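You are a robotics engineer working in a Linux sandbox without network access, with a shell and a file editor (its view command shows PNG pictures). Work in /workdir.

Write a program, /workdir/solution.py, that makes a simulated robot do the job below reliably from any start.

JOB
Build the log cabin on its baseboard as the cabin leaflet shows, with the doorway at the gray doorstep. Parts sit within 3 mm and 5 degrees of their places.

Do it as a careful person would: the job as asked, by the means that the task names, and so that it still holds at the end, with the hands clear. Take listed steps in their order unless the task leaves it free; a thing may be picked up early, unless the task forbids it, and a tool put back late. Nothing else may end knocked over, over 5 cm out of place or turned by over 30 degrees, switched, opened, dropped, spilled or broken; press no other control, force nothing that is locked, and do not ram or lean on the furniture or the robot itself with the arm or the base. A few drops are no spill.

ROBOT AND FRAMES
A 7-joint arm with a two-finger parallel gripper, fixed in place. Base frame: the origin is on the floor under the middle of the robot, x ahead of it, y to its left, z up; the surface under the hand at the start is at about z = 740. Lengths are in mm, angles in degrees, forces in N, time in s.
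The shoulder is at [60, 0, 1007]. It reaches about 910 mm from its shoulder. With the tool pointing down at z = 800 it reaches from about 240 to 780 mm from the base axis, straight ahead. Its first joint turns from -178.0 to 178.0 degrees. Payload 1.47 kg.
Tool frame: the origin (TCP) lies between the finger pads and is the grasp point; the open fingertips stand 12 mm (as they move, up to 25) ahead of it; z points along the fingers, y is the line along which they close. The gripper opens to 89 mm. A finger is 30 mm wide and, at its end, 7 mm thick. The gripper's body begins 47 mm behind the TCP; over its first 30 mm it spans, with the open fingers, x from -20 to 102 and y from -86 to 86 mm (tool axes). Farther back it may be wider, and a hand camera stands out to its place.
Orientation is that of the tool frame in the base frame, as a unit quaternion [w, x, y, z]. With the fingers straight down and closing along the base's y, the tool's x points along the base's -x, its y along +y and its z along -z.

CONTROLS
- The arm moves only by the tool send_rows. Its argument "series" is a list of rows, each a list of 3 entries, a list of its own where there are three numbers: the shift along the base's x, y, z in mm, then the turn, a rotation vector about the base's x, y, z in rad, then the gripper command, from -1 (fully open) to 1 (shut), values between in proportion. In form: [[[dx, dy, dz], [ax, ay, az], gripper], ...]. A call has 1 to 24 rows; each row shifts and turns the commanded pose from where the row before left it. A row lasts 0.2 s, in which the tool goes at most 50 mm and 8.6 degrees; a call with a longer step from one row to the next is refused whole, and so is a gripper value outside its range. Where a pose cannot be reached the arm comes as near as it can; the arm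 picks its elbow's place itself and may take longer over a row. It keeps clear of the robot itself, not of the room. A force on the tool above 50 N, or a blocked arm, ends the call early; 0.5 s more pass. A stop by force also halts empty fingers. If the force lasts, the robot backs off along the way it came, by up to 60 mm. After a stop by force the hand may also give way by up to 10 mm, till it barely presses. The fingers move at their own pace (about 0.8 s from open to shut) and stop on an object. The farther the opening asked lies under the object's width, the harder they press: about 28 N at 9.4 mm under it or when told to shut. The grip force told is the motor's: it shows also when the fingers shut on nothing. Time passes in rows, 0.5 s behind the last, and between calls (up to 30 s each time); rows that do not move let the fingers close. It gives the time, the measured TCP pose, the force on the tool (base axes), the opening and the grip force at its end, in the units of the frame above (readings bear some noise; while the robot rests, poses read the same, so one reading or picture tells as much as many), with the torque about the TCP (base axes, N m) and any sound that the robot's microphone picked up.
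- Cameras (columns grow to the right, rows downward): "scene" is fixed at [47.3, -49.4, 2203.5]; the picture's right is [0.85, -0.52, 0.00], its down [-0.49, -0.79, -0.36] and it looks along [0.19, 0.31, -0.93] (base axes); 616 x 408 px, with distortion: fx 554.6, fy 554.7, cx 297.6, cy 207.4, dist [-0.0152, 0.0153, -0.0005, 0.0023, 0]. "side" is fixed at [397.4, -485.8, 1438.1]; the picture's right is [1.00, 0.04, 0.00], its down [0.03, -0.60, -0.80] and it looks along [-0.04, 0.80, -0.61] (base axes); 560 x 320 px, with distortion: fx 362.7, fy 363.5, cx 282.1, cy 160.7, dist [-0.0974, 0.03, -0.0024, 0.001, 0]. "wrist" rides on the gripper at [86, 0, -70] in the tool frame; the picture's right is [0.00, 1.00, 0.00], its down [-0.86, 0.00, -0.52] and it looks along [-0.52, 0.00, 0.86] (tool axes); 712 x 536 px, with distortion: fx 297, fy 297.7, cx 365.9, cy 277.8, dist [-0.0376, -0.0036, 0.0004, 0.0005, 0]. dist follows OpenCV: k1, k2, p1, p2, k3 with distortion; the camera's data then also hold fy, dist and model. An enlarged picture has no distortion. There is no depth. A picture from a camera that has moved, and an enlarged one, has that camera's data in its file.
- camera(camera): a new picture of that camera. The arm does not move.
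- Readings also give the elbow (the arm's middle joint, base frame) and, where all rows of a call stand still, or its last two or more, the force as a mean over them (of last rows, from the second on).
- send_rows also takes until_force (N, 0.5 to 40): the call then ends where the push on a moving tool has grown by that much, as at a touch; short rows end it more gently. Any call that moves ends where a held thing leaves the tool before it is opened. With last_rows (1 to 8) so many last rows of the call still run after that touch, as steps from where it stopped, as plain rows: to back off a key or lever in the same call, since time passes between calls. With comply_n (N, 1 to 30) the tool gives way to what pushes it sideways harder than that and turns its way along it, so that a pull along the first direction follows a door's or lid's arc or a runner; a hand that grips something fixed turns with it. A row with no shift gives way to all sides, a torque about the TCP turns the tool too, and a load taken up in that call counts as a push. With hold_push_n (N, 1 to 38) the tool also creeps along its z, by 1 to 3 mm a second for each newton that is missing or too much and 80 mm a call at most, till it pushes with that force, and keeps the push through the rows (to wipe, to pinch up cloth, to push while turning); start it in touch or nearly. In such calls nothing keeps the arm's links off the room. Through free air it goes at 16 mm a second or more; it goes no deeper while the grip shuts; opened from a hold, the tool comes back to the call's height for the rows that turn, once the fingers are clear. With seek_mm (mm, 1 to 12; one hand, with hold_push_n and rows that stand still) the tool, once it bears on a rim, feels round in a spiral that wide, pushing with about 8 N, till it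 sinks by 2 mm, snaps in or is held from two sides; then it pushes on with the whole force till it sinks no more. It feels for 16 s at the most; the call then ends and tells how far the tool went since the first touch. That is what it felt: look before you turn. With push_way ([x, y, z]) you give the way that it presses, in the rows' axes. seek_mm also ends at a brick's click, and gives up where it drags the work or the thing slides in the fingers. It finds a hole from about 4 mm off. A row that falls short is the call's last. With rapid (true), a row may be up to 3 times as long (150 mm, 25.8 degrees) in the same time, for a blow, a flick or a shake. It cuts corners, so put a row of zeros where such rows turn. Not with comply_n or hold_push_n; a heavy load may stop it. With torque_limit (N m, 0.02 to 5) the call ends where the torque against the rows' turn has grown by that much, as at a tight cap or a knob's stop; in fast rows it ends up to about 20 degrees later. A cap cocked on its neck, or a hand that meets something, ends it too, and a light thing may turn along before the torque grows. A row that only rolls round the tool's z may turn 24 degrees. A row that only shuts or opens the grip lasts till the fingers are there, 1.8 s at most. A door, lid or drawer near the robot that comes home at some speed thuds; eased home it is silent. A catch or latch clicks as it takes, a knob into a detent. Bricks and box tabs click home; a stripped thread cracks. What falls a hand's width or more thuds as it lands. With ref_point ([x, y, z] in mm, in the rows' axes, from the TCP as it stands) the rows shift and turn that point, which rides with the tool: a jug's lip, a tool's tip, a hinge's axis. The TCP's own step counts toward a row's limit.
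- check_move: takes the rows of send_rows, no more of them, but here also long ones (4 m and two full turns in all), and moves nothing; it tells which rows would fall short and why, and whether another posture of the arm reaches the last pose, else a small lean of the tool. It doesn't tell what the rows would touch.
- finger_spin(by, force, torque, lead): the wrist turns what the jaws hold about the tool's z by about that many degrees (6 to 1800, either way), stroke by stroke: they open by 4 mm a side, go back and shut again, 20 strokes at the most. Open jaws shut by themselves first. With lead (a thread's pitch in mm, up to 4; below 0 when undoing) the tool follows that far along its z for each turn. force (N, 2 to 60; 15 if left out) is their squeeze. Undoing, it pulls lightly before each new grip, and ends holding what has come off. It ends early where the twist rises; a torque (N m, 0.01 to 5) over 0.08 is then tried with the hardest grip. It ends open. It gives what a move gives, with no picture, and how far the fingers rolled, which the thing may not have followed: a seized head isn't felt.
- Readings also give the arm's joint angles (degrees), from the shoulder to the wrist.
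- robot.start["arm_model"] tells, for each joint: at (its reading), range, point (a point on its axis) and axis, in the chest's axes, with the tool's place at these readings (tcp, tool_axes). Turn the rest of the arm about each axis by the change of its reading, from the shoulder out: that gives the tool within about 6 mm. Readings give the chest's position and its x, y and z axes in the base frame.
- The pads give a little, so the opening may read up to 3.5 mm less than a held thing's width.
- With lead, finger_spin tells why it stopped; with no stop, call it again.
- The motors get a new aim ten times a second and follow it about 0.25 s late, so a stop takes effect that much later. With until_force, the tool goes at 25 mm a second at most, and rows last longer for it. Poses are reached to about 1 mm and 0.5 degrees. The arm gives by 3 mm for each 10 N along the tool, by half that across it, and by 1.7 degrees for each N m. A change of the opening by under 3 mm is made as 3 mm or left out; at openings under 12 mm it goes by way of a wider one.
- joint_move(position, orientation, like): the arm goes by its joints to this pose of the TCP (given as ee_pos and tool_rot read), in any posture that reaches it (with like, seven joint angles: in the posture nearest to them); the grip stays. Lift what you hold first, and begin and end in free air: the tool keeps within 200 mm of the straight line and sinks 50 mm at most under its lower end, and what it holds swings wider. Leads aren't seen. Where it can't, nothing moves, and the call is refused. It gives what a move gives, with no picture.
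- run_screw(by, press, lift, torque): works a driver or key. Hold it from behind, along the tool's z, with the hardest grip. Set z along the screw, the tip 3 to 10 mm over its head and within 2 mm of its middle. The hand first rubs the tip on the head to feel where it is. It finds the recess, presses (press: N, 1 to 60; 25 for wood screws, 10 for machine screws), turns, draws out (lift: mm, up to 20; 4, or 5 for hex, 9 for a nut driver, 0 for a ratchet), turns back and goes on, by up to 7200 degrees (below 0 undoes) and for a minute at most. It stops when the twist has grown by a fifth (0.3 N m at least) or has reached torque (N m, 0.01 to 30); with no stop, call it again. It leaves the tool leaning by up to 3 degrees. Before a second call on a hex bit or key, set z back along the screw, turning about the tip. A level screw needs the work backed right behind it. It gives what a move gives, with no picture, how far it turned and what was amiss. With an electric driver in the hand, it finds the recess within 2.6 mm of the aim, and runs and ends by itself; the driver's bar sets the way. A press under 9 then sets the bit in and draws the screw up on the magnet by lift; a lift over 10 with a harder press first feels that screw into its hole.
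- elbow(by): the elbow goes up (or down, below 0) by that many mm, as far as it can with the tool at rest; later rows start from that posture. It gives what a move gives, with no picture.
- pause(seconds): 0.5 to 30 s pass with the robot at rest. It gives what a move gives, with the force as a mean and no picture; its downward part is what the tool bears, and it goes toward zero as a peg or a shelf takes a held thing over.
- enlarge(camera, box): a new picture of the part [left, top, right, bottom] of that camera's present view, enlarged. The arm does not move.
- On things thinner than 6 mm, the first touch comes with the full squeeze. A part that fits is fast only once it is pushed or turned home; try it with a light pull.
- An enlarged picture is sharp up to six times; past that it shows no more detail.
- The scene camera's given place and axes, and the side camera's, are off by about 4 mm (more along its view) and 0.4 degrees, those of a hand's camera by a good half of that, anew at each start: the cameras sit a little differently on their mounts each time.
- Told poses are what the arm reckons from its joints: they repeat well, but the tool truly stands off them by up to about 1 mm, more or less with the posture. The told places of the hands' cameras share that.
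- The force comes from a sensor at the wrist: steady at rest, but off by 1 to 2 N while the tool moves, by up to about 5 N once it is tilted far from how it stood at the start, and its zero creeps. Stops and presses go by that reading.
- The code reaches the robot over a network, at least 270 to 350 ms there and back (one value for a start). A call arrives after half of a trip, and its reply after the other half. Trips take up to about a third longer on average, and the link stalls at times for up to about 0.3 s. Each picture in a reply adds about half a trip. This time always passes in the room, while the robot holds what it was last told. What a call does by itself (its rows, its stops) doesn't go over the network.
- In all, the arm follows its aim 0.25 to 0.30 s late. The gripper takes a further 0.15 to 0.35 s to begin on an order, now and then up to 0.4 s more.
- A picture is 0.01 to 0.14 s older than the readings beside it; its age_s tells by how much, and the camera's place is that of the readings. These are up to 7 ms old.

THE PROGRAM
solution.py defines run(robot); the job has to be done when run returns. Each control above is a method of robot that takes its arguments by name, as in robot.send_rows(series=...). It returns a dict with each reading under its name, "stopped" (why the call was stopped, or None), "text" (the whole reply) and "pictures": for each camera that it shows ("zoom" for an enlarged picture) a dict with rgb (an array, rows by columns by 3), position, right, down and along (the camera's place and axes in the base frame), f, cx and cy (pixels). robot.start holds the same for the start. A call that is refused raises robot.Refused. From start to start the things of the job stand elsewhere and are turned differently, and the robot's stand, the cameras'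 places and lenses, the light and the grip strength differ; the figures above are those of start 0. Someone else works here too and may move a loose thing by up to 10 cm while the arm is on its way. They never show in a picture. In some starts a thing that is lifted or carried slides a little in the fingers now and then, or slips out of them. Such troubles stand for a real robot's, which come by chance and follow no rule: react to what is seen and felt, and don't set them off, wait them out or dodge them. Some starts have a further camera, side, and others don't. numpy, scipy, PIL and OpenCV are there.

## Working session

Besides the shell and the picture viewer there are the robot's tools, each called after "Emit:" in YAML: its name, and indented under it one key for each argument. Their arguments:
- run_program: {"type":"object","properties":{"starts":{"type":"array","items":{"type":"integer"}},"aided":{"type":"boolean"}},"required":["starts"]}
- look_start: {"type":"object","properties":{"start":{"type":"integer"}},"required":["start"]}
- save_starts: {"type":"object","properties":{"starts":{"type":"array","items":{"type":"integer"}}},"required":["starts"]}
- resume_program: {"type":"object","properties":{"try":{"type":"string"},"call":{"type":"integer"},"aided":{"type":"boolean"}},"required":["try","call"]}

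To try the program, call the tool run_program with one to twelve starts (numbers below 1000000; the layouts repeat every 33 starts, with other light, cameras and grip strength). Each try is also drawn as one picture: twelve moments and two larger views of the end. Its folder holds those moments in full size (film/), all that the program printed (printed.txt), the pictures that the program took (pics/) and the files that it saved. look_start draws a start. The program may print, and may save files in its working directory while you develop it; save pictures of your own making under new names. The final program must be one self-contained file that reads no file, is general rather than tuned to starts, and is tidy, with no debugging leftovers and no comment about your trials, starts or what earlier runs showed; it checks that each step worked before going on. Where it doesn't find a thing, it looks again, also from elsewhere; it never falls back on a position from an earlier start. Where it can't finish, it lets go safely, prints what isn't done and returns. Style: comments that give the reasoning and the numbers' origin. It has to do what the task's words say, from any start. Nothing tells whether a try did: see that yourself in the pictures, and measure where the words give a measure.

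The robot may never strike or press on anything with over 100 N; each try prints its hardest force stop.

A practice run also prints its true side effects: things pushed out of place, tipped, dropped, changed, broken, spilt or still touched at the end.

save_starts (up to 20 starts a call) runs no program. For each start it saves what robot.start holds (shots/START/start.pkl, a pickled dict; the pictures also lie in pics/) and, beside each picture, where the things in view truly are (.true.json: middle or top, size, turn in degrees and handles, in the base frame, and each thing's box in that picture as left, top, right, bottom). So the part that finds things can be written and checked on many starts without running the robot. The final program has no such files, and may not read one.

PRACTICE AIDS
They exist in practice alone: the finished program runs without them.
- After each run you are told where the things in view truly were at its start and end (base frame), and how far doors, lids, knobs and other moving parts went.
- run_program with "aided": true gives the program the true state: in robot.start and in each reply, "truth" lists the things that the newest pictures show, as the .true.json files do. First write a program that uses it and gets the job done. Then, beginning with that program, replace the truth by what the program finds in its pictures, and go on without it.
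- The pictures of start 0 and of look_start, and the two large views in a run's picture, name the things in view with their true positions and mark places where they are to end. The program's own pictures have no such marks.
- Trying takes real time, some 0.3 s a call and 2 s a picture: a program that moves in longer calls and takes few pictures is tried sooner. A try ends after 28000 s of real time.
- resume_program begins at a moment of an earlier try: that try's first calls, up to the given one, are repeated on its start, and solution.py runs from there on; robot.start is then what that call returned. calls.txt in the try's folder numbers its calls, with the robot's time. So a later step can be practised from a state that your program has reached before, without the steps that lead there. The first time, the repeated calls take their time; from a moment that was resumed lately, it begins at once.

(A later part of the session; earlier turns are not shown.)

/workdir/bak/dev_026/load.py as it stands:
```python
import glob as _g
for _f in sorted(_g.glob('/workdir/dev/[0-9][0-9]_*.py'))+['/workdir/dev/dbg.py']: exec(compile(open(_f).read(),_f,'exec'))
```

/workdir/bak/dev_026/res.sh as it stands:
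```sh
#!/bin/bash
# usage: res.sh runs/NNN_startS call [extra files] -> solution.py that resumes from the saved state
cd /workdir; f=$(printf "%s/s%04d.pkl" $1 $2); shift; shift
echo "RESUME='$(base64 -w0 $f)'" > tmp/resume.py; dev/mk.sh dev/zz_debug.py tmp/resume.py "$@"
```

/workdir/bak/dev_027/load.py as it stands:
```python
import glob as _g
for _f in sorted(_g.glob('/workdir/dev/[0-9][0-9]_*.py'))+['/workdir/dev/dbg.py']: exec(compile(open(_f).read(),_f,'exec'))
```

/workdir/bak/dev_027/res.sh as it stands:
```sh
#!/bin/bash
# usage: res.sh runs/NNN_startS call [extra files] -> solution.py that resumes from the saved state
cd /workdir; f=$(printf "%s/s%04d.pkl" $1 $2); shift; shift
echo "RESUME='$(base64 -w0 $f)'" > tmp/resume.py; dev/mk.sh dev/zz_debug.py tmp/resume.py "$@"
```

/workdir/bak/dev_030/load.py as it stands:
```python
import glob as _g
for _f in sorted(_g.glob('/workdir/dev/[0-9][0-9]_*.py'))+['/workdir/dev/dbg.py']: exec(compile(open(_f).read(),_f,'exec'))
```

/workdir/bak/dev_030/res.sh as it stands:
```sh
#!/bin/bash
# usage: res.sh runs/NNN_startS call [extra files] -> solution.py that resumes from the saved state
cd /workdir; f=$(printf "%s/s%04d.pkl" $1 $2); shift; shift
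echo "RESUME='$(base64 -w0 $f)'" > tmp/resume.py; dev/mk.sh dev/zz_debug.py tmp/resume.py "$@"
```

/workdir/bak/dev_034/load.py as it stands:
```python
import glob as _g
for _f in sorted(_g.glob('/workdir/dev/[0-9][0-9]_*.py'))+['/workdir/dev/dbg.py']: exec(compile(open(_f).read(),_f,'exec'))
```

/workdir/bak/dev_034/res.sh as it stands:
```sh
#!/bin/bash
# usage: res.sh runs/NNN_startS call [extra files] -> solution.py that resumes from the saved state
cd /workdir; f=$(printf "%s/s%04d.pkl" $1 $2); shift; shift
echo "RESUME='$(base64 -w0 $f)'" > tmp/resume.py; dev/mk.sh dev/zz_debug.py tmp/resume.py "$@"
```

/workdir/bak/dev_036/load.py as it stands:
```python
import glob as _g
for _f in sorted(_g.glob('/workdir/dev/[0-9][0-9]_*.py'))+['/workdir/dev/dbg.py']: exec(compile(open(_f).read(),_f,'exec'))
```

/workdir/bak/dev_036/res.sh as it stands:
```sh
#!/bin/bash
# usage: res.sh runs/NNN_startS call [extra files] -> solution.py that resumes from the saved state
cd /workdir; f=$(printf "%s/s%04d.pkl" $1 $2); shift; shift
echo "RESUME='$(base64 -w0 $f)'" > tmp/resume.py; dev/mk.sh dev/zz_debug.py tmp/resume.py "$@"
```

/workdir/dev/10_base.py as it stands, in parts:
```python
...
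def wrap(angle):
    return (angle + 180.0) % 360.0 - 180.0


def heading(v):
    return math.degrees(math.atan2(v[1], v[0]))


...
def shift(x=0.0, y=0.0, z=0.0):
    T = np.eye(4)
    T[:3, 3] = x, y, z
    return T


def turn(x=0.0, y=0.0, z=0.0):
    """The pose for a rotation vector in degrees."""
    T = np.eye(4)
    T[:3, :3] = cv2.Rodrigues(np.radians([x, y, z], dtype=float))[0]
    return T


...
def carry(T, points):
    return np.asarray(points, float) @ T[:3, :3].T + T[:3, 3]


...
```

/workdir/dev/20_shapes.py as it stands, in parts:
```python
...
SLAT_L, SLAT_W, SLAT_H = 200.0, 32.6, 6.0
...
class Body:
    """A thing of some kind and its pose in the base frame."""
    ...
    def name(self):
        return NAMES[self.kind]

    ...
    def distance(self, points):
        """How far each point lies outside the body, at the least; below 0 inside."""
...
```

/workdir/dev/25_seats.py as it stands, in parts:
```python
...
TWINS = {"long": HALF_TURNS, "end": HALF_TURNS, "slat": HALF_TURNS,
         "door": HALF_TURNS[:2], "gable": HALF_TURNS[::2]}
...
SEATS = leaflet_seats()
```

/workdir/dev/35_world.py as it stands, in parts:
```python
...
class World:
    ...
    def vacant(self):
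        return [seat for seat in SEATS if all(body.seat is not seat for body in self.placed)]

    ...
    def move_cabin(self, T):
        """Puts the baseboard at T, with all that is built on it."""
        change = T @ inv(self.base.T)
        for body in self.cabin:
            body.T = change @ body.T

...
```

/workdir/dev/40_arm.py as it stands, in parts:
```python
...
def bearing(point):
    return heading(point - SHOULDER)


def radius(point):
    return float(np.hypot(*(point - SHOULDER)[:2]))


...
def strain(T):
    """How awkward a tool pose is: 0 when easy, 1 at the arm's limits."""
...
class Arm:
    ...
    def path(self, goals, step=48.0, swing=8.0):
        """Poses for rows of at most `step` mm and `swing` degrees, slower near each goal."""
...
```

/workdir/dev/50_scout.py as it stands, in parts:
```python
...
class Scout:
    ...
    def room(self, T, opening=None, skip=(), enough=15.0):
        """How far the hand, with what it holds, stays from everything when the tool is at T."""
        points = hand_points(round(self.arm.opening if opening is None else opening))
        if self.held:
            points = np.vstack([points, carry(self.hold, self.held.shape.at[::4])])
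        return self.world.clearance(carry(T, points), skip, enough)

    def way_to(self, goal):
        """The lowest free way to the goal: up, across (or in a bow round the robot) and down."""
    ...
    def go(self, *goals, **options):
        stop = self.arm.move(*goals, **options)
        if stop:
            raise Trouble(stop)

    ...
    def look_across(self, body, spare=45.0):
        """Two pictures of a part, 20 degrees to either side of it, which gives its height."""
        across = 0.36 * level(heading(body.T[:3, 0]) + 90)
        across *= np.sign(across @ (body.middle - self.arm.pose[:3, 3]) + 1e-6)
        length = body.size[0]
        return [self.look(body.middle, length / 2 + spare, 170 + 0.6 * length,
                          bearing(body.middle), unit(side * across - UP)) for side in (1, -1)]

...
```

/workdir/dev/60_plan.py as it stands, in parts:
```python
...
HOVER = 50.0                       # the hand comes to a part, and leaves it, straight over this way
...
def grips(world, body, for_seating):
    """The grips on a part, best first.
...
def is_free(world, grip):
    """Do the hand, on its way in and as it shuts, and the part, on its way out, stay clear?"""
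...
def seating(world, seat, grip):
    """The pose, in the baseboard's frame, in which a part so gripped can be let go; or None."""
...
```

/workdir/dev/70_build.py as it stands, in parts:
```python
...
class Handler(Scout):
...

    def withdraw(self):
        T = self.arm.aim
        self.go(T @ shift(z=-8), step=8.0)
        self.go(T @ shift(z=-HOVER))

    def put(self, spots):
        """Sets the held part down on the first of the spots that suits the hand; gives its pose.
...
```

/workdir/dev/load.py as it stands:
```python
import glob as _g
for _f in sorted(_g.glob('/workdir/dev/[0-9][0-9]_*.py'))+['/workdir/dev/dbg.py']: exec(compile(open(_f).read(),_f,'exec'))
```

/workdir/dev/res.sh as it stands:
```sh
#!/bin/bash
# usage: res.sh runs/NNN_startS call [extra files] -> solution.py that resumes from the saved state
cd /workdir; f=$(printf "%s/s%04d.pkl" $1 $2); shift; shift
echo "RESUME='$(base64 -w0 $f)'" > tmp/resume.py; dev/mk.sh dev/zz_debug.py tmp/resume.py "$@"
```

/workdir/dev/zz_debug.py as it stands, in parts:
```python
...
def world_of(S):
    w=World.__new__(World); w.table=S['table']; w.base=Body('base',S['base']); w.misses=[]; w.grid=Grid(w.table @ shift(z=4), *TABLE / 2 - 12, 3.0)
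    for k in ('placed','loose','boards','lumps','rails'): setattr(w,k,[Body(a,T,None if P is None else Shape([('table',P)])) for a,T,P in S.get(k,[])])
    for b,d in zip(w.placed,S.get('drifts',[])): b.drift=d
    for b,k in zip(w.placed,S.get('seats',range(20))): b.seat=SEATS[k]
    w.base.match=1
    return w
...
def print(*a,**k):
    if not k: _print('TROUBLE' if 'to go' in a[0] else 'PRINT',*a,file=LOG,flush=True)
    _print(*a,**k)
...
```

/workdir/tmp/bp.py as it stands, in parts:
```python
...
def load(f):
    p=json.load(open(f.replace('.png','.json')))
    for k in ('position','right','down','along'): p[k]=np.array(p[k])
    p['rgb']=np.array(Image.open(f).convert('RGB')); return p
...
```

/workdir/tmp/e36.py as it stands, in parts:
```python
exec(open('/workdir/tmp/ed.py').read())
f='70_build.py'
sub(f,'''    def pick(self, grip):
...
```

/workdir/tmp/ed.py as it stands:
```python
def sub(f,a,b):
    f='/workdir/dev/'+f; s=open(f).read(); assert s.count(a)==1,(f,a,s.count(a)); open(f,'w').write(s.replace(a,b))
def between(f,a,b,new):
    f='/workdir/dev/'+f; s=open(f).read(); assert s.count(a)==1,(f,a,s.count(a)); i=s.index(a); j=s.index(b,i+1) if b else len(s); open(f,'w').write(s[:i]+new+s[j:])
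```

View /workdir/tmp/a.png

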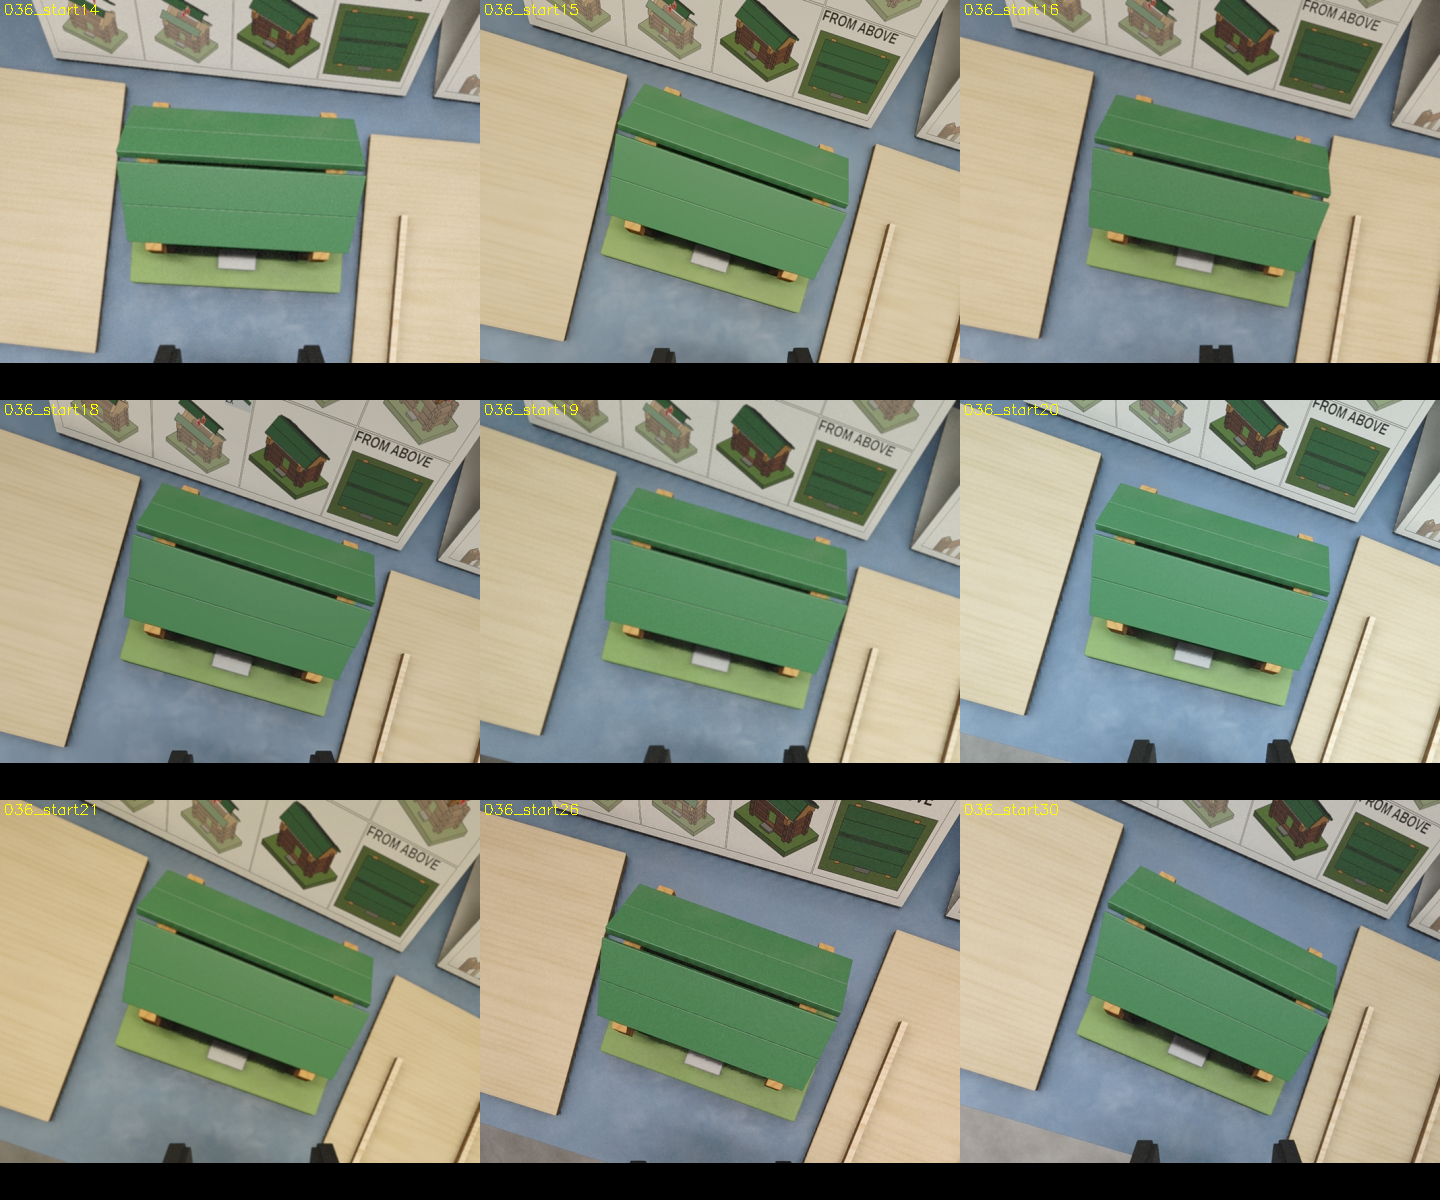

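```bash
cd /workdir; python3 - <<'EOF'
exec(open('/workdir/tmp/ed.py').read())
sub('70_build.py','''    def withdraw(self):
        T = self.arm.aim
        self.go(T @ shift(z=-8), step=8.0)
        self.go(T @ shift(z=-HOVER))
''','''    def withdraw(self):
        """Draws the fingers straight back; over the back slope the arm's reach cuts that short."""
        ways = [self.arm.aim @ shift(z=-back) for back in (HOVER, 40, 30, 22)]
        self.go(self.arm.aim @ shift(z=-8), step=8.0)
        self.go(next((T for T in ways if strain(T) < 0.97), ways[-1]))
''')
EOF
cat tmp/t44.py; cat dev/dbg.py | head -40
```

```text
# way_to Monte-Carlo over survey and look-round vantages
exec(open('/workdir/dev/load.py').read())
import sys
class FA(Arm):
    def __init__(s,T): s.aim=T; s.readings={'opening':40.,'joint angles':[0]*7}
    @property
    def stance(s): return stance(s.aim)
class FS(Scout):
    def __init__(s,w): s.world=w; s.held=None; s.surveys=1; s.arm=FA(shift(450,0,1060)@upright_hand(0)); s.bad=0; s.n=0; s.arm.__class__.pose=property(lambda a:a.aim)
    def travel(s,T):
        s.n+=1
        try: way=s.way_to(T)
        except Trouble:
            s.bad+=1; print('  no way',stance(s.arm.aim).round(),'%.2f r%.0f'%(strain(s.arm.aim),radius(s.arm.aim[:3,3])),stance(T).round(),'%.2f r%.0f'%(strain(T),radius(T[:3,3])))
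        s.arm.aim=T
    def shot(s,p): return None
for run in sys.argv[1:]:
    f=sorted(glob.glob('runs/%s/s*.pkl'%run))[-3]; s=FS(world_of(f))
    for k in range(8): s.survey(s.world.table); s.look_round() if k%2 else None
    print(run,s.n,s.bad)
import glob, json, os, pickle, time
from PIL import Image
np.set_printoptions(precision=2,suppress=True,linewidth=200)
def loadpic(f):
    p=json.load(open(f.replace('.png','.json')))
    p['rgb']=np.array(Image.open(f).convert('RGB')); return p
def overlay(view,bodies,others=(),s=1.5,gam=0.7):
    im=cv2.resize((255*(view.rgb.clip(0,255)/255)**gam).astype('u1'),None,fx=s,fy=s,interpolation=cv2.INTER_CUBIC)
    for b in bodies:
        e=Edges(b,view,list(bodies)+list(others),1.5)
        if not e.count: continue
        g,w=e.pull(np.zeros(e.count),0.4)
        for u,ww,su in zip(view.project(e.at)[0],w,e.sure):
            c=((0,255,0) if su else (0,255,255)) if ww>.4 else ((255,0,0) if su else (255,0,255))
            cv2.circle(im,tuple(int(x) for x in ((u+.5)*s-.5)*16),16,c,-1,cv2.LINE_AA,4)
    return im
def sheet(ims,out,cols,labels=None):
    w=max(i.shape[1] for i in ims);h=max(i.shape[0] for i in ims); rows=(len(ims)+cols-1)//cols
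    M=np.zeros((h*rows,w*cols,3),'u1')
    for k,i in enumerate(ims):
        M[(k//cols)*h:(k//cols)*h+i.shape[0],(k%cols)*w:(k%cols)*w+i.shape[1]]=i
        if labels: cv2.putText(M,str(labels[k]),((k%cols)*w+3,(k//cols)*h+14),0,.5,(255,255,0))
    Image.fromarray(M).save(out)
def desc(b):
    T=b.T; return '%s %s yaw %.1f pitch %.1f roll %.1f m %.2f'%(b.kind,b.middle.round(1),heading(T[:3,0]),math.degrees(math.asin(T[2,0])),math.degrees(math.atan2(T[2,1],T[2,2])),b.match)
def world_of(S):
    if isinstance(S,str): S=pickle.load(open(S,'rb'))
    w=World.__new__(World); w.table=S['table']; w.base=Body('base',S['base']); w.misses=[]; w.grid=Grid(w.table @ shift(z=4), *TABLE / 2 - 12, 3.0)
    for k in ('placed','loose','boards','lumps','rails'): setattr(w,k,[Body(a,T,None if P is None else Shape([('table',P)])) for a,T,P in S.get(k,[])])
    for b,d in zip(w.placed,S.get('drifts',[])): b.drift=d
    for b,k in zip(w.placed,S.get('seats',range(20))): b.seat=SEATS[k]
    w.base.match=1
    return w
def picfile(run,n):
    calls=[int(l.split()[0]) for l in open('/workdir/runs/%s/calls.txt'%run) if l.strip().endswith('enlarge')]
    fs=sorted(glob.glob('/workdir/runs/%s/pics/*_zoom.png'%run),key=lambda f:int(os.path.basename(f).split('_')[0]))
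    return fs[calls[-len(fs):].index(n)] if len(fs)<=len(calls) else fs[calls.index(n)]
```

```bash
cd /workdir; cat > tmp/t51.py <<'EOF'
# from the end of the withdrawal over a back slat: is there a way on, and how strained is it?
exec(open('/workdir/dev/load.py').read())
import sys
class FA(Arm):
    def __init__(s,T): s.aim=T; s.readings={'opening':42.,'joint angles':[0]*7}
    @property
    def stance(s): return stance(s.aim)
    @property
    def pose(s): return s.aim
class FS(Scout):
    def __init__(s,w,T): s.world=w; s.held=None; s.surveys=1; s.arm=FA(T); s.out=[]
    def travel(s,T):
        try:
            way=s.way_to(T); P=s.arm.path(way,step=10.,swing=4.); s.out.append('ok max %.2f room %.1f'%(max(map(strain,P)),min(s.room(p) for p in P)))
        except Trouble: s.out.append('NO WAY')
        s.arm.aim=T
    def shot(s,p): return None
for run in sorted(sum([glob.glob('runs/'+a) for a in sys.argv[1:]],[])):
    done=set()
    for f in sorted(glob.glob(run+'/s*.pkl')):
        w=world_of(f)
        if not w.vacant: continue
        seat=w.vacant[0]
        if seat.kind!='slat' or 'back' not in seat.name or seat.name in done: continue
        done.add(seat.name)
        bs=[b for b in w.loose if b.kind=='slat']
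        if not bs: continue
        b=min(bs,key=lambda p:radius(p.middle)); b.match=.7
        for g in grips(w,b,True):
            pose=seating(w,seat,g) if is_free(w,g) else None
            if pose is not None: break
        else: print(run,'no seating'); continue
        T=w.base.T@pose@inv(g.hold); b.T=w.base.T@pose
        ways=[T@shift(z=-k) for k in (HOVER,40,30,22)]; P=next((x for x in ways if strain(x)<.97),ways[-1])
        s=FS(w,P); r=s.room(P); s.look_across(b)
        print(run[5:],seat.name[:5],'strain %.2f -> %.2f back %.0f room %.1f'%(strain(T),strain(P),np.linalg.norm((P-T)[:3,3]),r),s.out[0])
EOF
python3 tmp/t51.py "036*" "035*" "034*"
```

```text
034_start10 lower strain 0.00 -> 0.00 back 50 room 15.0 ok max 0.00 room 15.0
034_start10 upper strain 0.00 -> 0.00 back 50 room 15.0 ok max 0.00 room 15.0
034_start27 lower strain 0.62 -> 0.96 back 40 room 15.0 ok max 0.95 room 15.0
034_start27 upper strain 0.79 -> 1.02 back 22 room 15.0 ok max 1.00 room 15.0
034_start29 lower strain 0.00 -> 0.00 back 50 room 15.0 ok max 0.00 room 15.0
034_start29 upper strain 0.00 -> 0.00 back 50 room 15.0 ok max 0.00 room 15.0
034_start3 lower strain 0.51 -> 0.95 back 40 room 15.0 ok max 0.94 room 15.0
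034_start3 upper strain 0.07 -> 0.65 back 50 room 15.0 ok max 0.64 room 15.0
034_start32 lower strain 0.68 -> 0.93 back 30 room 15.0 ok max 0.92 room 15.0
034_start6 lower strain 0.58 -> 0.89 back 30 room 15.0 ok max 0.87 room 15.0
034_start6 upper strain 0.37 -> 0.96 back 50 room 15.0 ok max 0.95 room 15.0
034_start7 lower strain 0.00 -> 0.00 back 50 room 15.0 ok max 0.00 room 15.0
034_start7 upper strain 0.00 -> 0.00 back 50 room 15.0 ok max 0.00 room 15.0
034_start8 lower strain 0.00 -> 0.52 back 50 room 15.0 ok max 0.51 room 15.0
034_start8 upper strain 0.00 -> 0.17 back 50 room 15.0 ok max 0.16 room 15.0
035_start29 lower strain 0.00 -> 0.00 back 50 room 15.0 ok max 0.00 room 15.0
035_start29 upper strain 0.00 -> 0.00 back 50 room 15.0 ok max 0.00 room 15.0
035_start32 lower strain 0.66 -> 0.91 back 30 room 15.0 ok max 0.90 room 15.0
035_start32 upper strain 0.56 -> 0.97 back 40 room 15.0 ok max 0.95 room 15.0
035_start7 lower strain 0.00 -> 0.00 back 50 room 15.0 ok max 0.00 room 15.0
035_start7 upper strain 0.00 -> 0.00 back 50 room 15.0 ok max 0.00 room 15.0
035_start8 lower strain 0.00 -> 0.57 back 50 room 15.0 ok max 0.55 room 15.0
035_start8 upper strain 0.00 -> 0.14 back 50 room 15.0 ok max 0.13 room 15.0
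036_start14 lower strain 0.79 -> 0.97 back 22 room 15.0 ok max 0.96 room 15.0
036_start14 upper strain 0.69 -> 0.91 back 22 room 15.0 ok max 0.89 room 15.0
036_start15 lower strain 0.64 -> 0.94 back 30 room 15.0 ok max 0.92 room 15.0
036_start15 upper strain 0.44 -> 0.90 back 40 room 15.0 ok max 0.90 room 15.0
036_start16 lower strain 0.60 -> 0.91 back 30 room 15.0 ok max 0.88 room 15.0
036_start16 upper strain 0.40 -> 0.87 back 40 room 15.0 ok max 0.86 room 15.0
036_start18 lower strain 0.00 -> 0.00 back 50 room 15.0 ok max 0.00 room 15.0
036_start18 upper strain 0.00 -> 0.00 back 50 room 15.0 ok max 0.00 room 15.0
036_start19 lower strain 0.74 -> 0.95 back 22 room 15.0 ok max 0.92 room 15.0
036_start19 upper strain 0.55 -> 0.87 back 30 room 15.0 ok max 0.85 room 15.0
036_start20 lower strain 0.69 -> 0.91 back 22 room 15.0 ok max 0.89 room 15.0
036_start20 upper strain 0.49 -> 0.95 back 40 room 15.0 ok max 0.94 room 15.0
036_start21 lower strain 0.00 -> 0.00 back 50 room 15.0 ok max 0.00 room 15.0
036_start21 upper strain 0.00 -> 0.00 back 50 room 15.0 ok max 0.00 room 15.0
036_start26 lower strain 0.00 -> 0.00 back 50 room 15.0 ok max 0.00 room 15.0
036_start26 upper strain 0.00 -> 0.00 back 50 room 15.0 ok max 0.00 room 15.0
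036_start30 lower strain 0.39 -> 0.95 back 50 room 15.0 ok max 0.93 room 15.0
036_start30 upper strain 0.01 -> 0.53 back 50 room 15.0 ok max 0.52 room 15.0
```

```bash
cd /workdir; cat > tmp/t52.py <<'EOF'
exec(open('/workdir/dev/load.py').read())
import sys
seen={}
for run in sorted(glob.glob('runs/0[23]*')):
    fs=sorted(glob.glob(run+'/s*.pkl'))
    if len(fs)<10: continue
    a,b=(pickle.load(open(f,'rb')) for f in (fs[0],fs[-1]))
    n=int(run.split('start')[1])
    try:
        t=json.load(open(glob.glob('shots/%d/pics/*scene.true.json'%n)[0])); t=t if isinstance(t,list) else t.get('things',t)
        t0=[x for x in t if 'baseboard' in x['name']][0]; m=np.array(t0['middle'])
    except Exception as e: m=None
    B=Body('base',b['base']).middle
    seen[n]=(run[5:],'r %.0f'%radius(b['base'][:3,3]),'moved in run %.0f'%np.linalg.norm((a['base']-b['base'])[:3,3]),'vs start',None if m is None else (carry(inv(b['table']),B)-carry(inv(b['table']),m))[:2].round(),'rel yaw %.0f'%wrap(heading(b['base'][:3,1])-bearing(b['base'][:3,3])))
for n in sorted(seen): print(*seen[n])
EOF
python3 tmp/t52.py
```

```text
027_start0 r 464 moved in run 0 vs start None rel yaw -31
031_start1 r 519 moved in run 1 vs start None rel yaw 0
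027_start2 r 435 moved in run 1 vs start None rel yaw -29
034_start3 r 535 moved in run 0 vs start None rel yaw -21
025_start5 r 534 moved in run 6 vs start None rel yaw -10
034_start6 r 542 moved in run 1 vs start None rel yaw 0
035_start7 r 404 moved in run 0 vs start None rel yaw -1
035_start8 r 498 moved in run 0 vs start None rel yaw -13
027_start9 r 465 moved in run 0 vs start None rel yaw -17
034_start10 r 464 moved in run 0 vs start None rel yaw -10
027_start11 r 408 moved in run 0 vs start None rel yaw -14
027_start13 r 476 moved in run 0 vs start None rel yaw -4
036_start14 r 588 moved in run 0 vs start None rel yaw -3
036_start15 r 553 moved in run 0 vs start None rel yaw -16
036_start16 r 547 moved in run 0 vs start None rel yaw -12
032_start17 r 529 moved in run 0 vs start None rel yaw -10
036_start18 r 461 moved in run 0 vs start None rel yaw -15
036_start19 r 571 moved in run 0 vs start None rel yaw -14
036_start20 r 555 moved in run 0 vs start None rel yaw -14
036_start21 r 464 moved in run 0 vs start None rel yaw -19
027_start22 r 374 moved in run 0 vs start None rel yaw 2
031_start24 r 366 moved in run 0 vs start None rel yaw -16
027_start25 r 562 moved in run 0 vs start None rel yaw -7
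036_start26 r 424 moved in run 0 vs start None rel yaw -19
034_start27 r 578 moved in run 1 vs start None rel yaw -3
027_start28 r 394 moved in run 96 vs start None rel yaw -30
035_start29 r 418 moved in run 1 vs start None rel yaw -8
036_start30 r 531 moved in run 0 vs start None rel yaw -23
035_start32 r 582 moved in run 1 vs start None rel yaw -9
```

```bash
cd /workdir; ls shots | tr '\n' ' '; ls shots/0 shots/0/pics; python3 - <<'EOF'
import json,glob,numpy as np
f=glob.glob('/workdir/shots/0/**/*.true.json',recursive=True); print(f); print(str(json.load(open(f[0])))[:500])
EOF
```

```text
0 1 10 11 12 13 14 15 16 17 18 19 2 20 21 22 23 24 25 26 27 28 29 3 30 31 32 4 5 6 7 8 9 shots/0:
pics
start.pkl

shots/0/pics:
000_scene.json
000_scene.png
000_scene.true.json
000_side.json
000_side.png
000_side.true.json
000_wrist.json
000_wrist.png
000_wrist.true.json
['/workdir/shots/0/pics/000_wrist.true.json', '/workdir/shots/0/pics/000_side.true.json', '/workdir/shots/0/pics/000_scene.true.json']
{'time_s': 0.0, 'things': [{'name': 'cabin baseboard', 'centre': [309.0, 384.0, 755.0], 'size': [244.0, 168.0, 31.0], 'yaw': -64.0, 'tilt': 0, 'foot_top_z': [740.0, 771.0], 'box': [356, -46, 610, 221]}, {'name': 'end wall log', 'centre': [-76.0, 570.0, 759.0], 'size': [114.0, 14.0, 20.0], 'yaw': -72.0, 'tilt': 0, 'foot_top_z': [749.0, 768.0]}, {'name': 'end wall log', 'centre': [45.0, 472.0, 759.0], 'size': [114.0, 14.0, 20.0], 'yaw': -45.0, 'tilt': 0, 'foot_top_z': [749.0, 768.0]}, {'name': 'do
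```

```bash
cd /workdir; cat > tmp/t52.py <<'EOF'
exec(open('/workdir/dev/load.py').read())
import sys
seen={}
for run in sorted(glob.glob('runs/0[23]*')):
    fs=sorted(glob.glob(run+'/s*.pkl'))
    if len(fs)<10: continue
    a,b=(pickle.load(open(f,'rb')) for f in (fs[0],fs[-1]))
    n=int(run.split('start')[1]); m=None
    for f in glob.glob('shots/%d/pics/*.true.json'%n):
        for x in json.load(open(f))['things']:
            if 'baseboard' in x['name']: m=np.array(x['centre'])
    B=carry(b['base'],[0,-8.1,0])
    seen[n]=(run[5:],'r %.0f'%radius(b['base'][:3,3]),'r0 %.0f'%radius(m) if m is not None else '','vs start',None if m is None else (carry(inv(b['table']),B)-carry(inv(b['table']),m))[:2].round())
for n in sorted(seen): print(*seen[n])
for n in range(33):
    if n not in seen:
        for f in glob.glob('shots/%d/pics/*.true.json'%n):
            for x in json.load(open(f))['things']:
                if 'baseboard' in x['name']: print(n,radius(np.array(x['centre'])))
EOF
python3 tmp/t52.py
```

```text
027_start0 r 464 r0 458 vs start [ 0. -0.]
031_start1 r 519 r0 511 vs start [-2.  1.]
027_start2 r 435 r0 428 vs start [-1. -0.]
034_start3 r 535 r0 530 vs start [ 1. -1.]
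025_start5 r 534 r0 521 vs start [0. 6.]
034_start6 r 542 r0 536 vs start [ 0. -2.]
035_start7 r 404 r0 343 vs start [ 7. 53.]
035_start8 r 498 r0 490 vs start [1. 0.]
027_start9 r 465 r0 458 vs start [-0. -1.]
034_start10 r 464 r0 457 vs start [-0. -0.]
027_start11 r 408 r0 401 vs start [ 1. -1.]
027_start13 r 476 r0 467 vs start [-0.  1.]
036_start14 r 588 r0 580 vs start [ 2. -0.]
036_start15 r 553 r0 546 vs start [ 0. -1.]
036_start16 r 547 r0 540 vs start [ 1. -1.]
032_start17 r 529 r0 521 vs start [ 2. -0.]
036_start18 r 461 r0 453 vs start [-0. -0.]
036_start19 r 571 r0 564 vs start [ 0. -1.]
036_start20 r 555 r0 546 vs start [-1.  1.]
036_start21 r 464 r0 456 vs start [0. 0.]
027_start22 r 374 r0 367 vs start [-1. -1.]
031_start24 r 366 r0 359 vs start [ 1. -0.]
027_start25 r 562 r0 555 vs start [ 1. -0.]
036_start26 r 424 r0 417 vs start [ 1. -1.]
034_start27 r 578 r0 571 vs start [-1. -1.]
027_start28 r 394 r0 482 vs start [ 22. -94.]
035_start29 r 418 r0 409 vs start [1. 1.]
036_start30 r 531 r0 525 vs start [ 1. -1.]
035_start32 r 582 r0 575 vs start [ 0. -0.]
4 414.01690786729955
4 414.01690786729955
4 414.01690786729955
12 454.1035124286092
12 454.1035124286092
12 454.1035124286092
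23 358.3475966153533
23 358.3475966153533
23 358.3475966153533
31 575.4450451606999
31 575.4450451606999
31 575.4450451606999
```

```bash
cd /workdir; cat > tmp/t53.py <<'EOF'
# how far may the baseboard stand for each seat to be reachable?
exec(open('/workdir/dev/load.py').read())
import sys
for run in sys.argv[1:]:
    done=set()
    for f in sorted(glob.glob('runs/'+run+'/s*.pkl')):
        w=world_of(f)
        if not w.vacant: continue
        seat=w.vacant[0]
        if seat.name in done or not (seat.kind in('slat','gable') or 'course 6' in seat.name): continue
        done.add(seat.name)
        bs=[b for b in w.loose if b.kind==seat.kind]
        if not bs: continue
        b=min(bs,key=lambda p:radius(p.middle)); b.match=.7; T0=w.base.T; out=[]
        G=[g for g in grips(w,b,True) if is_free(w,g)]
        for d in (0,20,40,60,80,100):
            w.move_cabin(shift(*d*w.table[:3,1])@T0)
            r='-'
            for g in G:
                pose=seating(w,seat,g)
                if pose is not None:
                    r='e%d'%[k for k,e in enumerate(seat.entries) if any(np.allclose(e@t,pose) for t in TWINS[seat.kind])][0]+' s%.2f'%strain(w.base.T@pose@inv(g.hold)); break
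            out.append('r%.0f %s'%(radius(w.base.T[:3,3]),r))
        gap=min(l.distance(carry(T0,w.base.shape.at)).min() for l in w.lumps)
        print(run[4:],seat.name,'gap %.0f'%gap,out)
EOF
python3 tmp/t53.py 036_start14 035_start32 036_start19
```

```text
start14 back long log of course 6 gap 69 ['r588 e0 s0.00', 'r608 e0 s0.00', 'r628 e0 s0.14', 'r648 e0 s0.52', 'r668 -', 'r688 -']
start14 front long log of course 6 gap 70 ['r588 -', 'r608 -', 'r628 -', 'r648 -', 'r668 -', 'r687 -']
start14 left gable of course 7 gap 69 ['r589 e0 s0.00', 'r608 e0 s0.00', 'r628 e0 s0.00', 'r648 e0 s0.00', 'r668 e0 s0.32', 'r688 e0 s0.69']
start14 right gable of course 7 gap 69 ['r588 e0 s0.00', 'r608 e0 s0.00', 'r628 e0 s0.00', 'r648 e0 s0.00', 'r668 e0 s0.00', 'r688 e0 s0.00']
start14 lower back roof slat gap 69 ['r589 e3 s0.79', 'r608 e4 s0.79', 'r628 -', 'r648 -', 'r668 -', 'r688 -']
start14 lower front roof slat gap 70 ['r588 e0 s0.00', 'r607 e0 s0.00', 'r627 e0 s0.00', 'r647 e0 s0.00', 'r667 e0 s0.00', 'r687 e0 s0.00']
start14 upper back roof slat gap 69 ['r588 e2 s0.69', 'r608 e3 s0.69', 'r628 e4 s0.69', 'r648 -', 'r668 -', 'r688 -']
start14 upper front roof slat gap 69 ['r589 e0 s0.00', 'r608 e0 s0.00', 'r628 e0 s0.00', 'r648 e0 s0.00', 'r668 e0 s0.00', 'r688 e0 s0.00']
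start32 back long log of course 6 gap 94 ['r583 -', 'r603 -', 'r622 -', 'r642 -', 'r662 -', 'r681 -']
start32 front long log of course 6 gap 94 ['r582 -', 'r602 -', 'r622 -', 'r641 -', 'r661 -', 'r681 -']
start32 left gable of course 7 gap 94 ['r583 e0 s0.00', 'r602 e0 s0.00', 'r622 e0 s0.00', 'r642 e0 s0.00', 'r661 e0 s0.36', 'r681 e0 s0.73']
start32 right gable of course 7 gap 94 ['r582 e0 s0.00', 'r602 e0 s0.00', 'r622 e0 s0.00', 'r642 e0 s0.00', 'r661 e0 s0.00', 'r681 e0 s0.00']
start32 lower back roof slat gap 94 ['r583 e3 s0.66', 'r603 e4 s0.66', 'r623 -', 'r642 -', 'r662 -', 'r682 -']
start32 lower front roof slat gap 95 ['r582 e0 s0.00', 'r602 e0 s0.00', 'r622 e0 s0.00', 'r641 e0 s0.00', 'r661 e0 s0.00', 'r681 e0 s0.00']
start32 upper back roof slat gap 94 ['r583 e2 s0.56', 'r602 e3 s0.57', 'r622 e4 s0.57', 'r642 e4 s0.76', 'r661 -', 'r681 -']
start32 upper front roof slat gap 94 ['r583 e0 s0.00', 'r602 e0 s0.00', 'r622 e0 s0.00', 'r642 e0 s0.00', 'r661 e0 s0.00', 'r681 e0 s0.00']
start19 back long log of course 6 gap 59 ['r571 e0 s0.00', 'r590 e0 s0.00', 'r609 e0 s0.00', 'r628 e0 s0.00', 'r648 e0 s0.19', 'r667 e0 s0.57']
start19 front long log of course 6 gap 59 ['r571 -', 'r590 -', 'r609 -', 'r629 -', 'r648 -', 'r667 -']
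start19 left gable of course 7 gap 59 ['r571 e0 s0.00', 'r590 e0 s0.00', 'r609 e0 s0.00', 'r629 e0 s0.00', 'r648 e0 s0.19', 'r667 e0 s0.54']
start19 right gable of course 7 gap 59 ['r571 e0 s0.00', 'r590 e0 s0.00', 'r609 e0 s0.00', 'r629 e0 s0.00', 'r648 e0 s0.00', 'r667 e0 s0.00']
start19 lower back roof slat gap 59 ['r571 e2 s0.74', 'r590 e3 s0.74', 'r609 e4 s0.74', 'r629 -', 'r648 -', 'r667 -']
start19 lower front roof slat gap 60 ['r570 e0 s0.00', 'r590 e0 s0.00', 'r609 e0 s0.00', 'r628 e0 s0.00', 'r647 e0 s0.00', 'r667 e0 s0.00']
start19 upper back roof slat gap 59 ['r571 e1 s0.55', 'r590 e2 s0.65', 'r609 e3 s0.65', 'r629 e4 s0.65', 'r648 e4 s0.76', 'r667 -']
start19 upper front roof slat gap 59 ['r571 e0 s0.00', 'r590 e0 s0.00', 'r609 e0 s0.00', 'r629 e0 s0.00', 'r648 e0 s0.00', 'r668 e0 s0.00']
```

```bash
cd /workdir; grep -n "fetch.*slat" runs/036_start14/log.txt; cat > tmp/t54.py <<'EOF'
for seat in SEATS:
    if seat.kind=='slat':
        edge = shift(y=SLAT_W / 2, z=-SLAT_H / 2)
        seat.entries=[seat.T @ shift(0, 3.5 + less / 10, 2.0) @ edge @ turn(x=-less) @ inv(edge) for less in LESS]
EOF
echo "LESS=(30,)" > tmp/less.py; n=$(grep "fetch lower back" runs/036_start14/log.txt | head -1 | cut -d' ' -f1); echo $n; dev/res.sh runs/036_start14 $n tmp/less.py tmp/t54.py
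```

```text
107:619 fetch lower back roof slat
116:646 fetch lower back roof slat
119:658 fetch lower front roof slat
125:691 fetch upper back roof slat
134:718 fetch upper back roof slat
137:731 fetch upper front roof slat
619
```

Emit:
resume_program:
  try: "036_start14"
  call: 619

```text
start 14: the program ran to its end; ended at 1327 s after 153 calls; force stops 0; side effects: none; picture: runs/039_start14/film.png
truly, at the start (base frame, mm): cabin baseboard middle [419.0, 456.0, 755.0], turned -41.0 degrees; end wall log middle [49.0, 606.0, 759.0], turned -45.0 degrees; end wall log middle [153.0, 503.0, 759.0], turned -45.0 degrees; doorway log middle [290.0, 593.0, 759.0], turned -102.0 degrees; doorway log middle [355.0, 654.0, 759.0], turned 45.0 degrees; long wall log middle [168.0, 679.0, 759.0], turned -45.0 degrees; end wall log middle [81.0, 638.0, 759.0], turned -45.0 degrees; end wall log middle [185.0, 535.0, 759.0], turned -45.0 degrees; doorway log middle [667.0, 89.0, 759.0], turned -176.0 degrees; doorway log middle [732.0, 210.0, 759.0], turned -115.0 degrees; long wall log middle [200.0, 710.0, 759.0], turned -45.0 degrees; end wall log middle [113.0, 670.0, 759.0], turned -45.0 degrees; end wall log middle [206.0, 583.0, 759.0], turned 136.0 degrees; long wall log middle [231.0, 742.0, 759.0], turned -45.0 degrees; long wall log middle [263.0, 774.0, 759.0], turned -45.0 degrees; cabin gable middle [630.0, 325.0, 775.0], turned -43.0 degrees
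truly, at the end (base frame, mm): cabin baseboard middle [419.0, 456.0, 755.0], turned -41.0 degrees; end wall log middle [482.0, 412.0, 790.0], turned -131.0 degrees; end wall log middle [368.0, 512.0, 771.0], turned -131.0 degrees; doorway log middle [443.0, 395.0, 780.0], turned 139.0 degrees; doorway log middle [443.0, 395.0, 800.0], turned 138.0 degrees; long wall log middle [449.0, 490.0, 780.0], turned 139.0 degrees; end wall log middle [368.0, 512.0, 809.0], turned -131.0 degrees; end wall log middle [482.0, 412.0, 771.0], turned -131.0 degrees; doorway log middle [357.0, 470.0, 780.0], turned -41.0 degrees; doorway log middle [356.0, 471.0, 800.0], turned -41.0 degrees; long wall log middle [450.0, 490.0, 800.0], turned 138.0 degrees; end wall log middle [482.0, 411.0, 809.0], turned -131.0 degrees; end wall log middle [368.0, 512.0, 790.0], turned 49.0 degrees; long wall log middle [450.0, 490.0, 819.0], turned 139.0 degrees; long wall log middle [400.0, 433.0, 819.0], turned -41.0 degrees; cabin gable middle [368.0, 511.0, 845.0], turned 49.0 degrees
```

```bash
cd /workdir; cat runs/039_start14/log.txt | cut -c1-200; echo "LESS=(36,)" > tmp/less.py; dev/res.sh runs/036_start14 619 tmp/less.py tmp/t54.py
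```

```text
619 fetch lower back roof slat
626  examine slat [490.  150.9 760.4] yaw 137.1 pitch -0.0 roll -0.0 m 0.51
635  pick slat [489.7 151.  760.4] yaw 136.8 pitch -0.0 roll -0.0 m 0.74 hold [-12.   0.  23.] lean 0 open 52.6 -> 32.8
638  line_up dhold [0.64, 0.27, 0.2, -0.01, -0.52, -0.2] m 0.74 dbase [-0.17, 0.09, -0.06] m 0.68
   h -0.3 False
650 == lower back roof slat off 0.30 [-0.9 -0.2  0.2  1.3  0.1 -0.1] m 0.71 t 1124
650 fetch lower front roof slat
656  examine slat [528.5 192.4 760.4] yaw 137.1 pitch -0.0 roll -0.0 m 0.52
666  pick slat [528.9 192.2 760.4] yaw 136.8 pitch -0.0 roll -0.0 m 0.72 hold [-12.   0.  23.] lean 0 open 52.6 -> 32.8
670  line_up dhold [0.01, 0.08, -0.17, -0.0, 0.32, 0.1] m 0.76 dbase [0.6, 0.5, 0.1] m 0.74
   h -0.1 False
682 == lower front roof slat off 0.28 [ 0.7  0.3 -0.1  1.4 -0.1  0. ] m 0.75 t 1181
682 fetch upper back roof slat
688  examine slat [567.5 234.5 760.4] yaw 137.1 pitch -0.0 roll -0.0 m 0.54
697  pick slat [567.7 233.7 760.4] yaw 136.8 pitch -0.0 roll -0.0 m 0.71 hold [-12.   0.  23.] lean 0 open 52.6 -> 32.8
701  line_up dhold [-0.69, 0.45, -0.07, -0.01, -0.1, -0.15] m 0.67 dbase [-0.18, 0.22, -0.06] m 0.44
   h 0.1 False
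714 == upper back roof slat off 0.38 [-0.1  0.5 -0.3  1.9 -0.   0. ] m 0.62 t 1235
714 fetch upper front roof slat
721  examine slat [606.5 276.1 760.4] yaw 137.1 pitch -0.0 roll -0.0 m 0.55
730  pick slat [606.2 275.7 760.4] yaw 137.4 pitch -0.0 roll -0.0 m 0.73 hold [-12.   0.  23.] lean 0 open 52.6 -> 32.8
734  line_up dhold [-0.14, 0.1, 0.08, -0.0, -0.01, 0.13] m 0.69 dbase [0.79, -0.12, 0.02] m 0.77
   h 0.5 False
747 == upper front roof slat off 0.48 [ 0.8  0.1  0.7 -2.4 -0.2  0.1] m 0.64 t 1295
747 fetch nothing
753 == lower back roof slat off 0.49 [-0.8 -1.2  0.4  2.3  0.   0. ] m 0.72 t 1302
759 == lower front roof slat off 0.29 [ 0.7  0.5  0.1  1.1 -0.1  0. ] m 0.79 t 1310
765 == upper back roof slat off 0.42 [-0.   0.1 -0.7  2.1 -0.2  0.2] m 0.57 t 1318
771 == upper front roof slat off 0.58 [ 0.9  1.1  1.  -1.4 -0.1  0. ] m 0.67 t 1325
undone []
END
```

Emit:
resume_program:
  try: "036_start14"
  call: 619

```text
start 14: the program ran to its end; ended at 1321 s after 150 calls; force stops 0; side effects: none; picture: runs/040_start14/film.png
truly, at the start (base frame, mm): cabin baseboard middle [419.0, 456.0, 755.0], turned -41.0 degrees; end wall log middle [49.0, 606.0, 759.0], turned -45.0 degrees; end wall log middle [153.0, 503.0, 759.0], turned -45.0 degrees; doorway log middle [290.0, 593.0, 759.0], turned -102.0 degrees; doorway log middle [355.0, 654.0, 759.0], turned 45.0 degrees; long wall log middle [168.0, 679.0, 759.0], turned -45.0 degrees; end wall log middle [81.0, 638.0, 759.0], turned -45.0 degrees; end wall log middle [185.0, 535.0, 759.0], turned -45.0 degrees; doorway log middle [667.0, 89.0, 759.0], turned -176.0 degrees; doorway log middle [732.0, 210.0, 759.0], turned -115.0 degrees; long wall log middle [200.0, 710.0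, 759.0], turned -45.0 degrees; end wall log middle [113.0, 670.0, 759.0], turned -45.0 degrees; end wall log middle [206.0, 583.0, 759.0], turned 136.0 degrees; long wall log middle [231.0, 742.0, 759.0], turned -45.0 degrees; long wall log middle [263.0, 774.0, 759.0], turned -45.0 degrees; cabin gable middle [630.0, 325.0, 775.0], turned -43.0 degrees
truly, at the end (base frame, mm): cabin baseboard middle [419.0, 456.0, 755.0], turned -41.0 degrees; end wall log middle [482.0, 412.0, 790.0], turned -131.0 degrees; end wall log middle [368.0, 512.0, 771.0], turned -131.0 degrees; doorway log middle [443.0, 395.0, 780.0], turned 139.0 degrees; doorway log middle [443.0, 395.0, 800.0], turned 138.0 degrees; long wall log middle [449.0, 490.0, 780.0], turned 139.0 degrees; end wall log middle [368.0, 512.0, 809.0], turned -131.0 degrees; end wall log middle [482.0, 412.0, 771.0], turned -131.0 degrees; doorway log middle [357.0, 470.0, 780.0], turned -41.0 degrees; doorway log middle [356.0, 471.0, 800.0], turned -41.0 degrees; long wall log middle [450.0, 490.0, 800.0], turned 138.0 degrees; end wall log middle [482.0, 411.0, 809.0], turned -131.0 degrees; end wall log middle [368.0, 512.0, 790.0], turned 49.0 degrees; long wall log middle [450.0, 490.0, 819.0], turned 139.0 degrees; long wall log middle [400.0, 433.0, 819.0], turned -41.0 degrees; cabin gable middle [368.0, 511.0, 845.0], turned 49.0 degrees
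```

```bash
cd /workdir; cat runs/040_start14/log.txt | cut -c1-200
```

```text
619 fetch lower back roof slat
626  examine slat [489.9 150.8 760.4] yaw 137.1 pitch -0.0 roll -0.0 m 0.51
636  pick slat [489.5 150.6 760.4] yaw 136.8 pitch -0.0 roll -0.0 m 0.74 hold [-12.   0.  23.] lean 0 open 52.6 -> 32.8
639  line_up dhold [-0.18, 0.24, 0.15, -0.01, -0.33, -0.07] m 0.77 dbase [-0.19, -0.18, -0.03] m 0.78
   h -0.5 False
651 == lower back roof slat off 0.28 [-0.6 -0.6 -0.1  1.2  0.1 -0.1] m 0.70 t 1125
651 fetch lower front roof slat
657  examine slat [528.7 192.5 760.4] yaw 137.1 pitch -0.0 roll -0.0 m 0.50
666  pick slat [528.8 192.4 760.4] yaw 136.7 pitch -0.0 roll -0.0 m 0.71 hold [-12.   0.  23.] lean 0 open 52.6 -> 32.8
670  line_up dhold [0.37, 0.26, -0.42, -0.0, 0.82, -0.05] m 0.75 dbase [0.69, 0.31, 0.06] m 0.76
   h -0.0 False
682 == lower front roof slat off 0.46 [ 1.3  0.4 -0.4  1.4 -0.   0. ] m 0.74 t 1180
682 fetch upper back roof slat
688  examine slat [567.6 234.4 760.4] yaw 137.1 pitch -0.0 roll -0.0 m 0.53
697  pick slat [567.4 233.9 760.4] yaw 137.0 pitch -0.0 roll -0.0 m 0.71 hold [-12.   0.  23.] lean 0 open 52.6 -> 32.8
700  line_up dhold [-0.91, 0.29, -0.02, -0.01, -0.02, -0.07] m 0.76 dbase [-0.25, 0.16, 0.02] m 0.68
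   h -0.3 False
712 == upper back roof slat off 0.36 [-0.6  0.3 -0.3  1.8 -0.  -0. ] m 0.64 t 1231
712 fetch upper front roof slat
718  examine slat [606.1 276.  760.4] yaw 137.1 pitch -0.0 roll -0.0 m 0.55
728  pick slat [606.3 275.7 760.4] yaw 137.4 pitch -0.0 roll -0.0 m 0.73 hold [-12.   0.  23.] lean 0 open 52.6 -> 32.8
732  line_up dhold [-0.17, -0.07, -0.04, 0.0, -0.04, 0.32] m 0.73 dbase [0.6, -0.1, -0.01] m 0.75
   h -0.7 False
744 == upper front roof slat off 0.34 [ 0.9  0.5 -0.1  1.6  0.1  0.2] m 0.65 t 1288
744 fetch nothing
750 == lower back roof slat off 0.67 [-0.3 -1.7  1.   1.4  0.2  0.3] m 0.59 t 1296
756 == lower front roof slat off 0.61 [ 1.5  1.  -0.4  1.3  0.1  0.3] m 0.79 t 1304
762 == upper back roof slat off 0.44 [-0.8 -0.5 -0.3  2.1 -0.1  0.5] m 0.62 t 1311
768 == upper front roof slat off 0.60 [ 0.8  1.6 -0.3  2.1  0.1  0.4] m 0.68 t 1319
undone []
END
```

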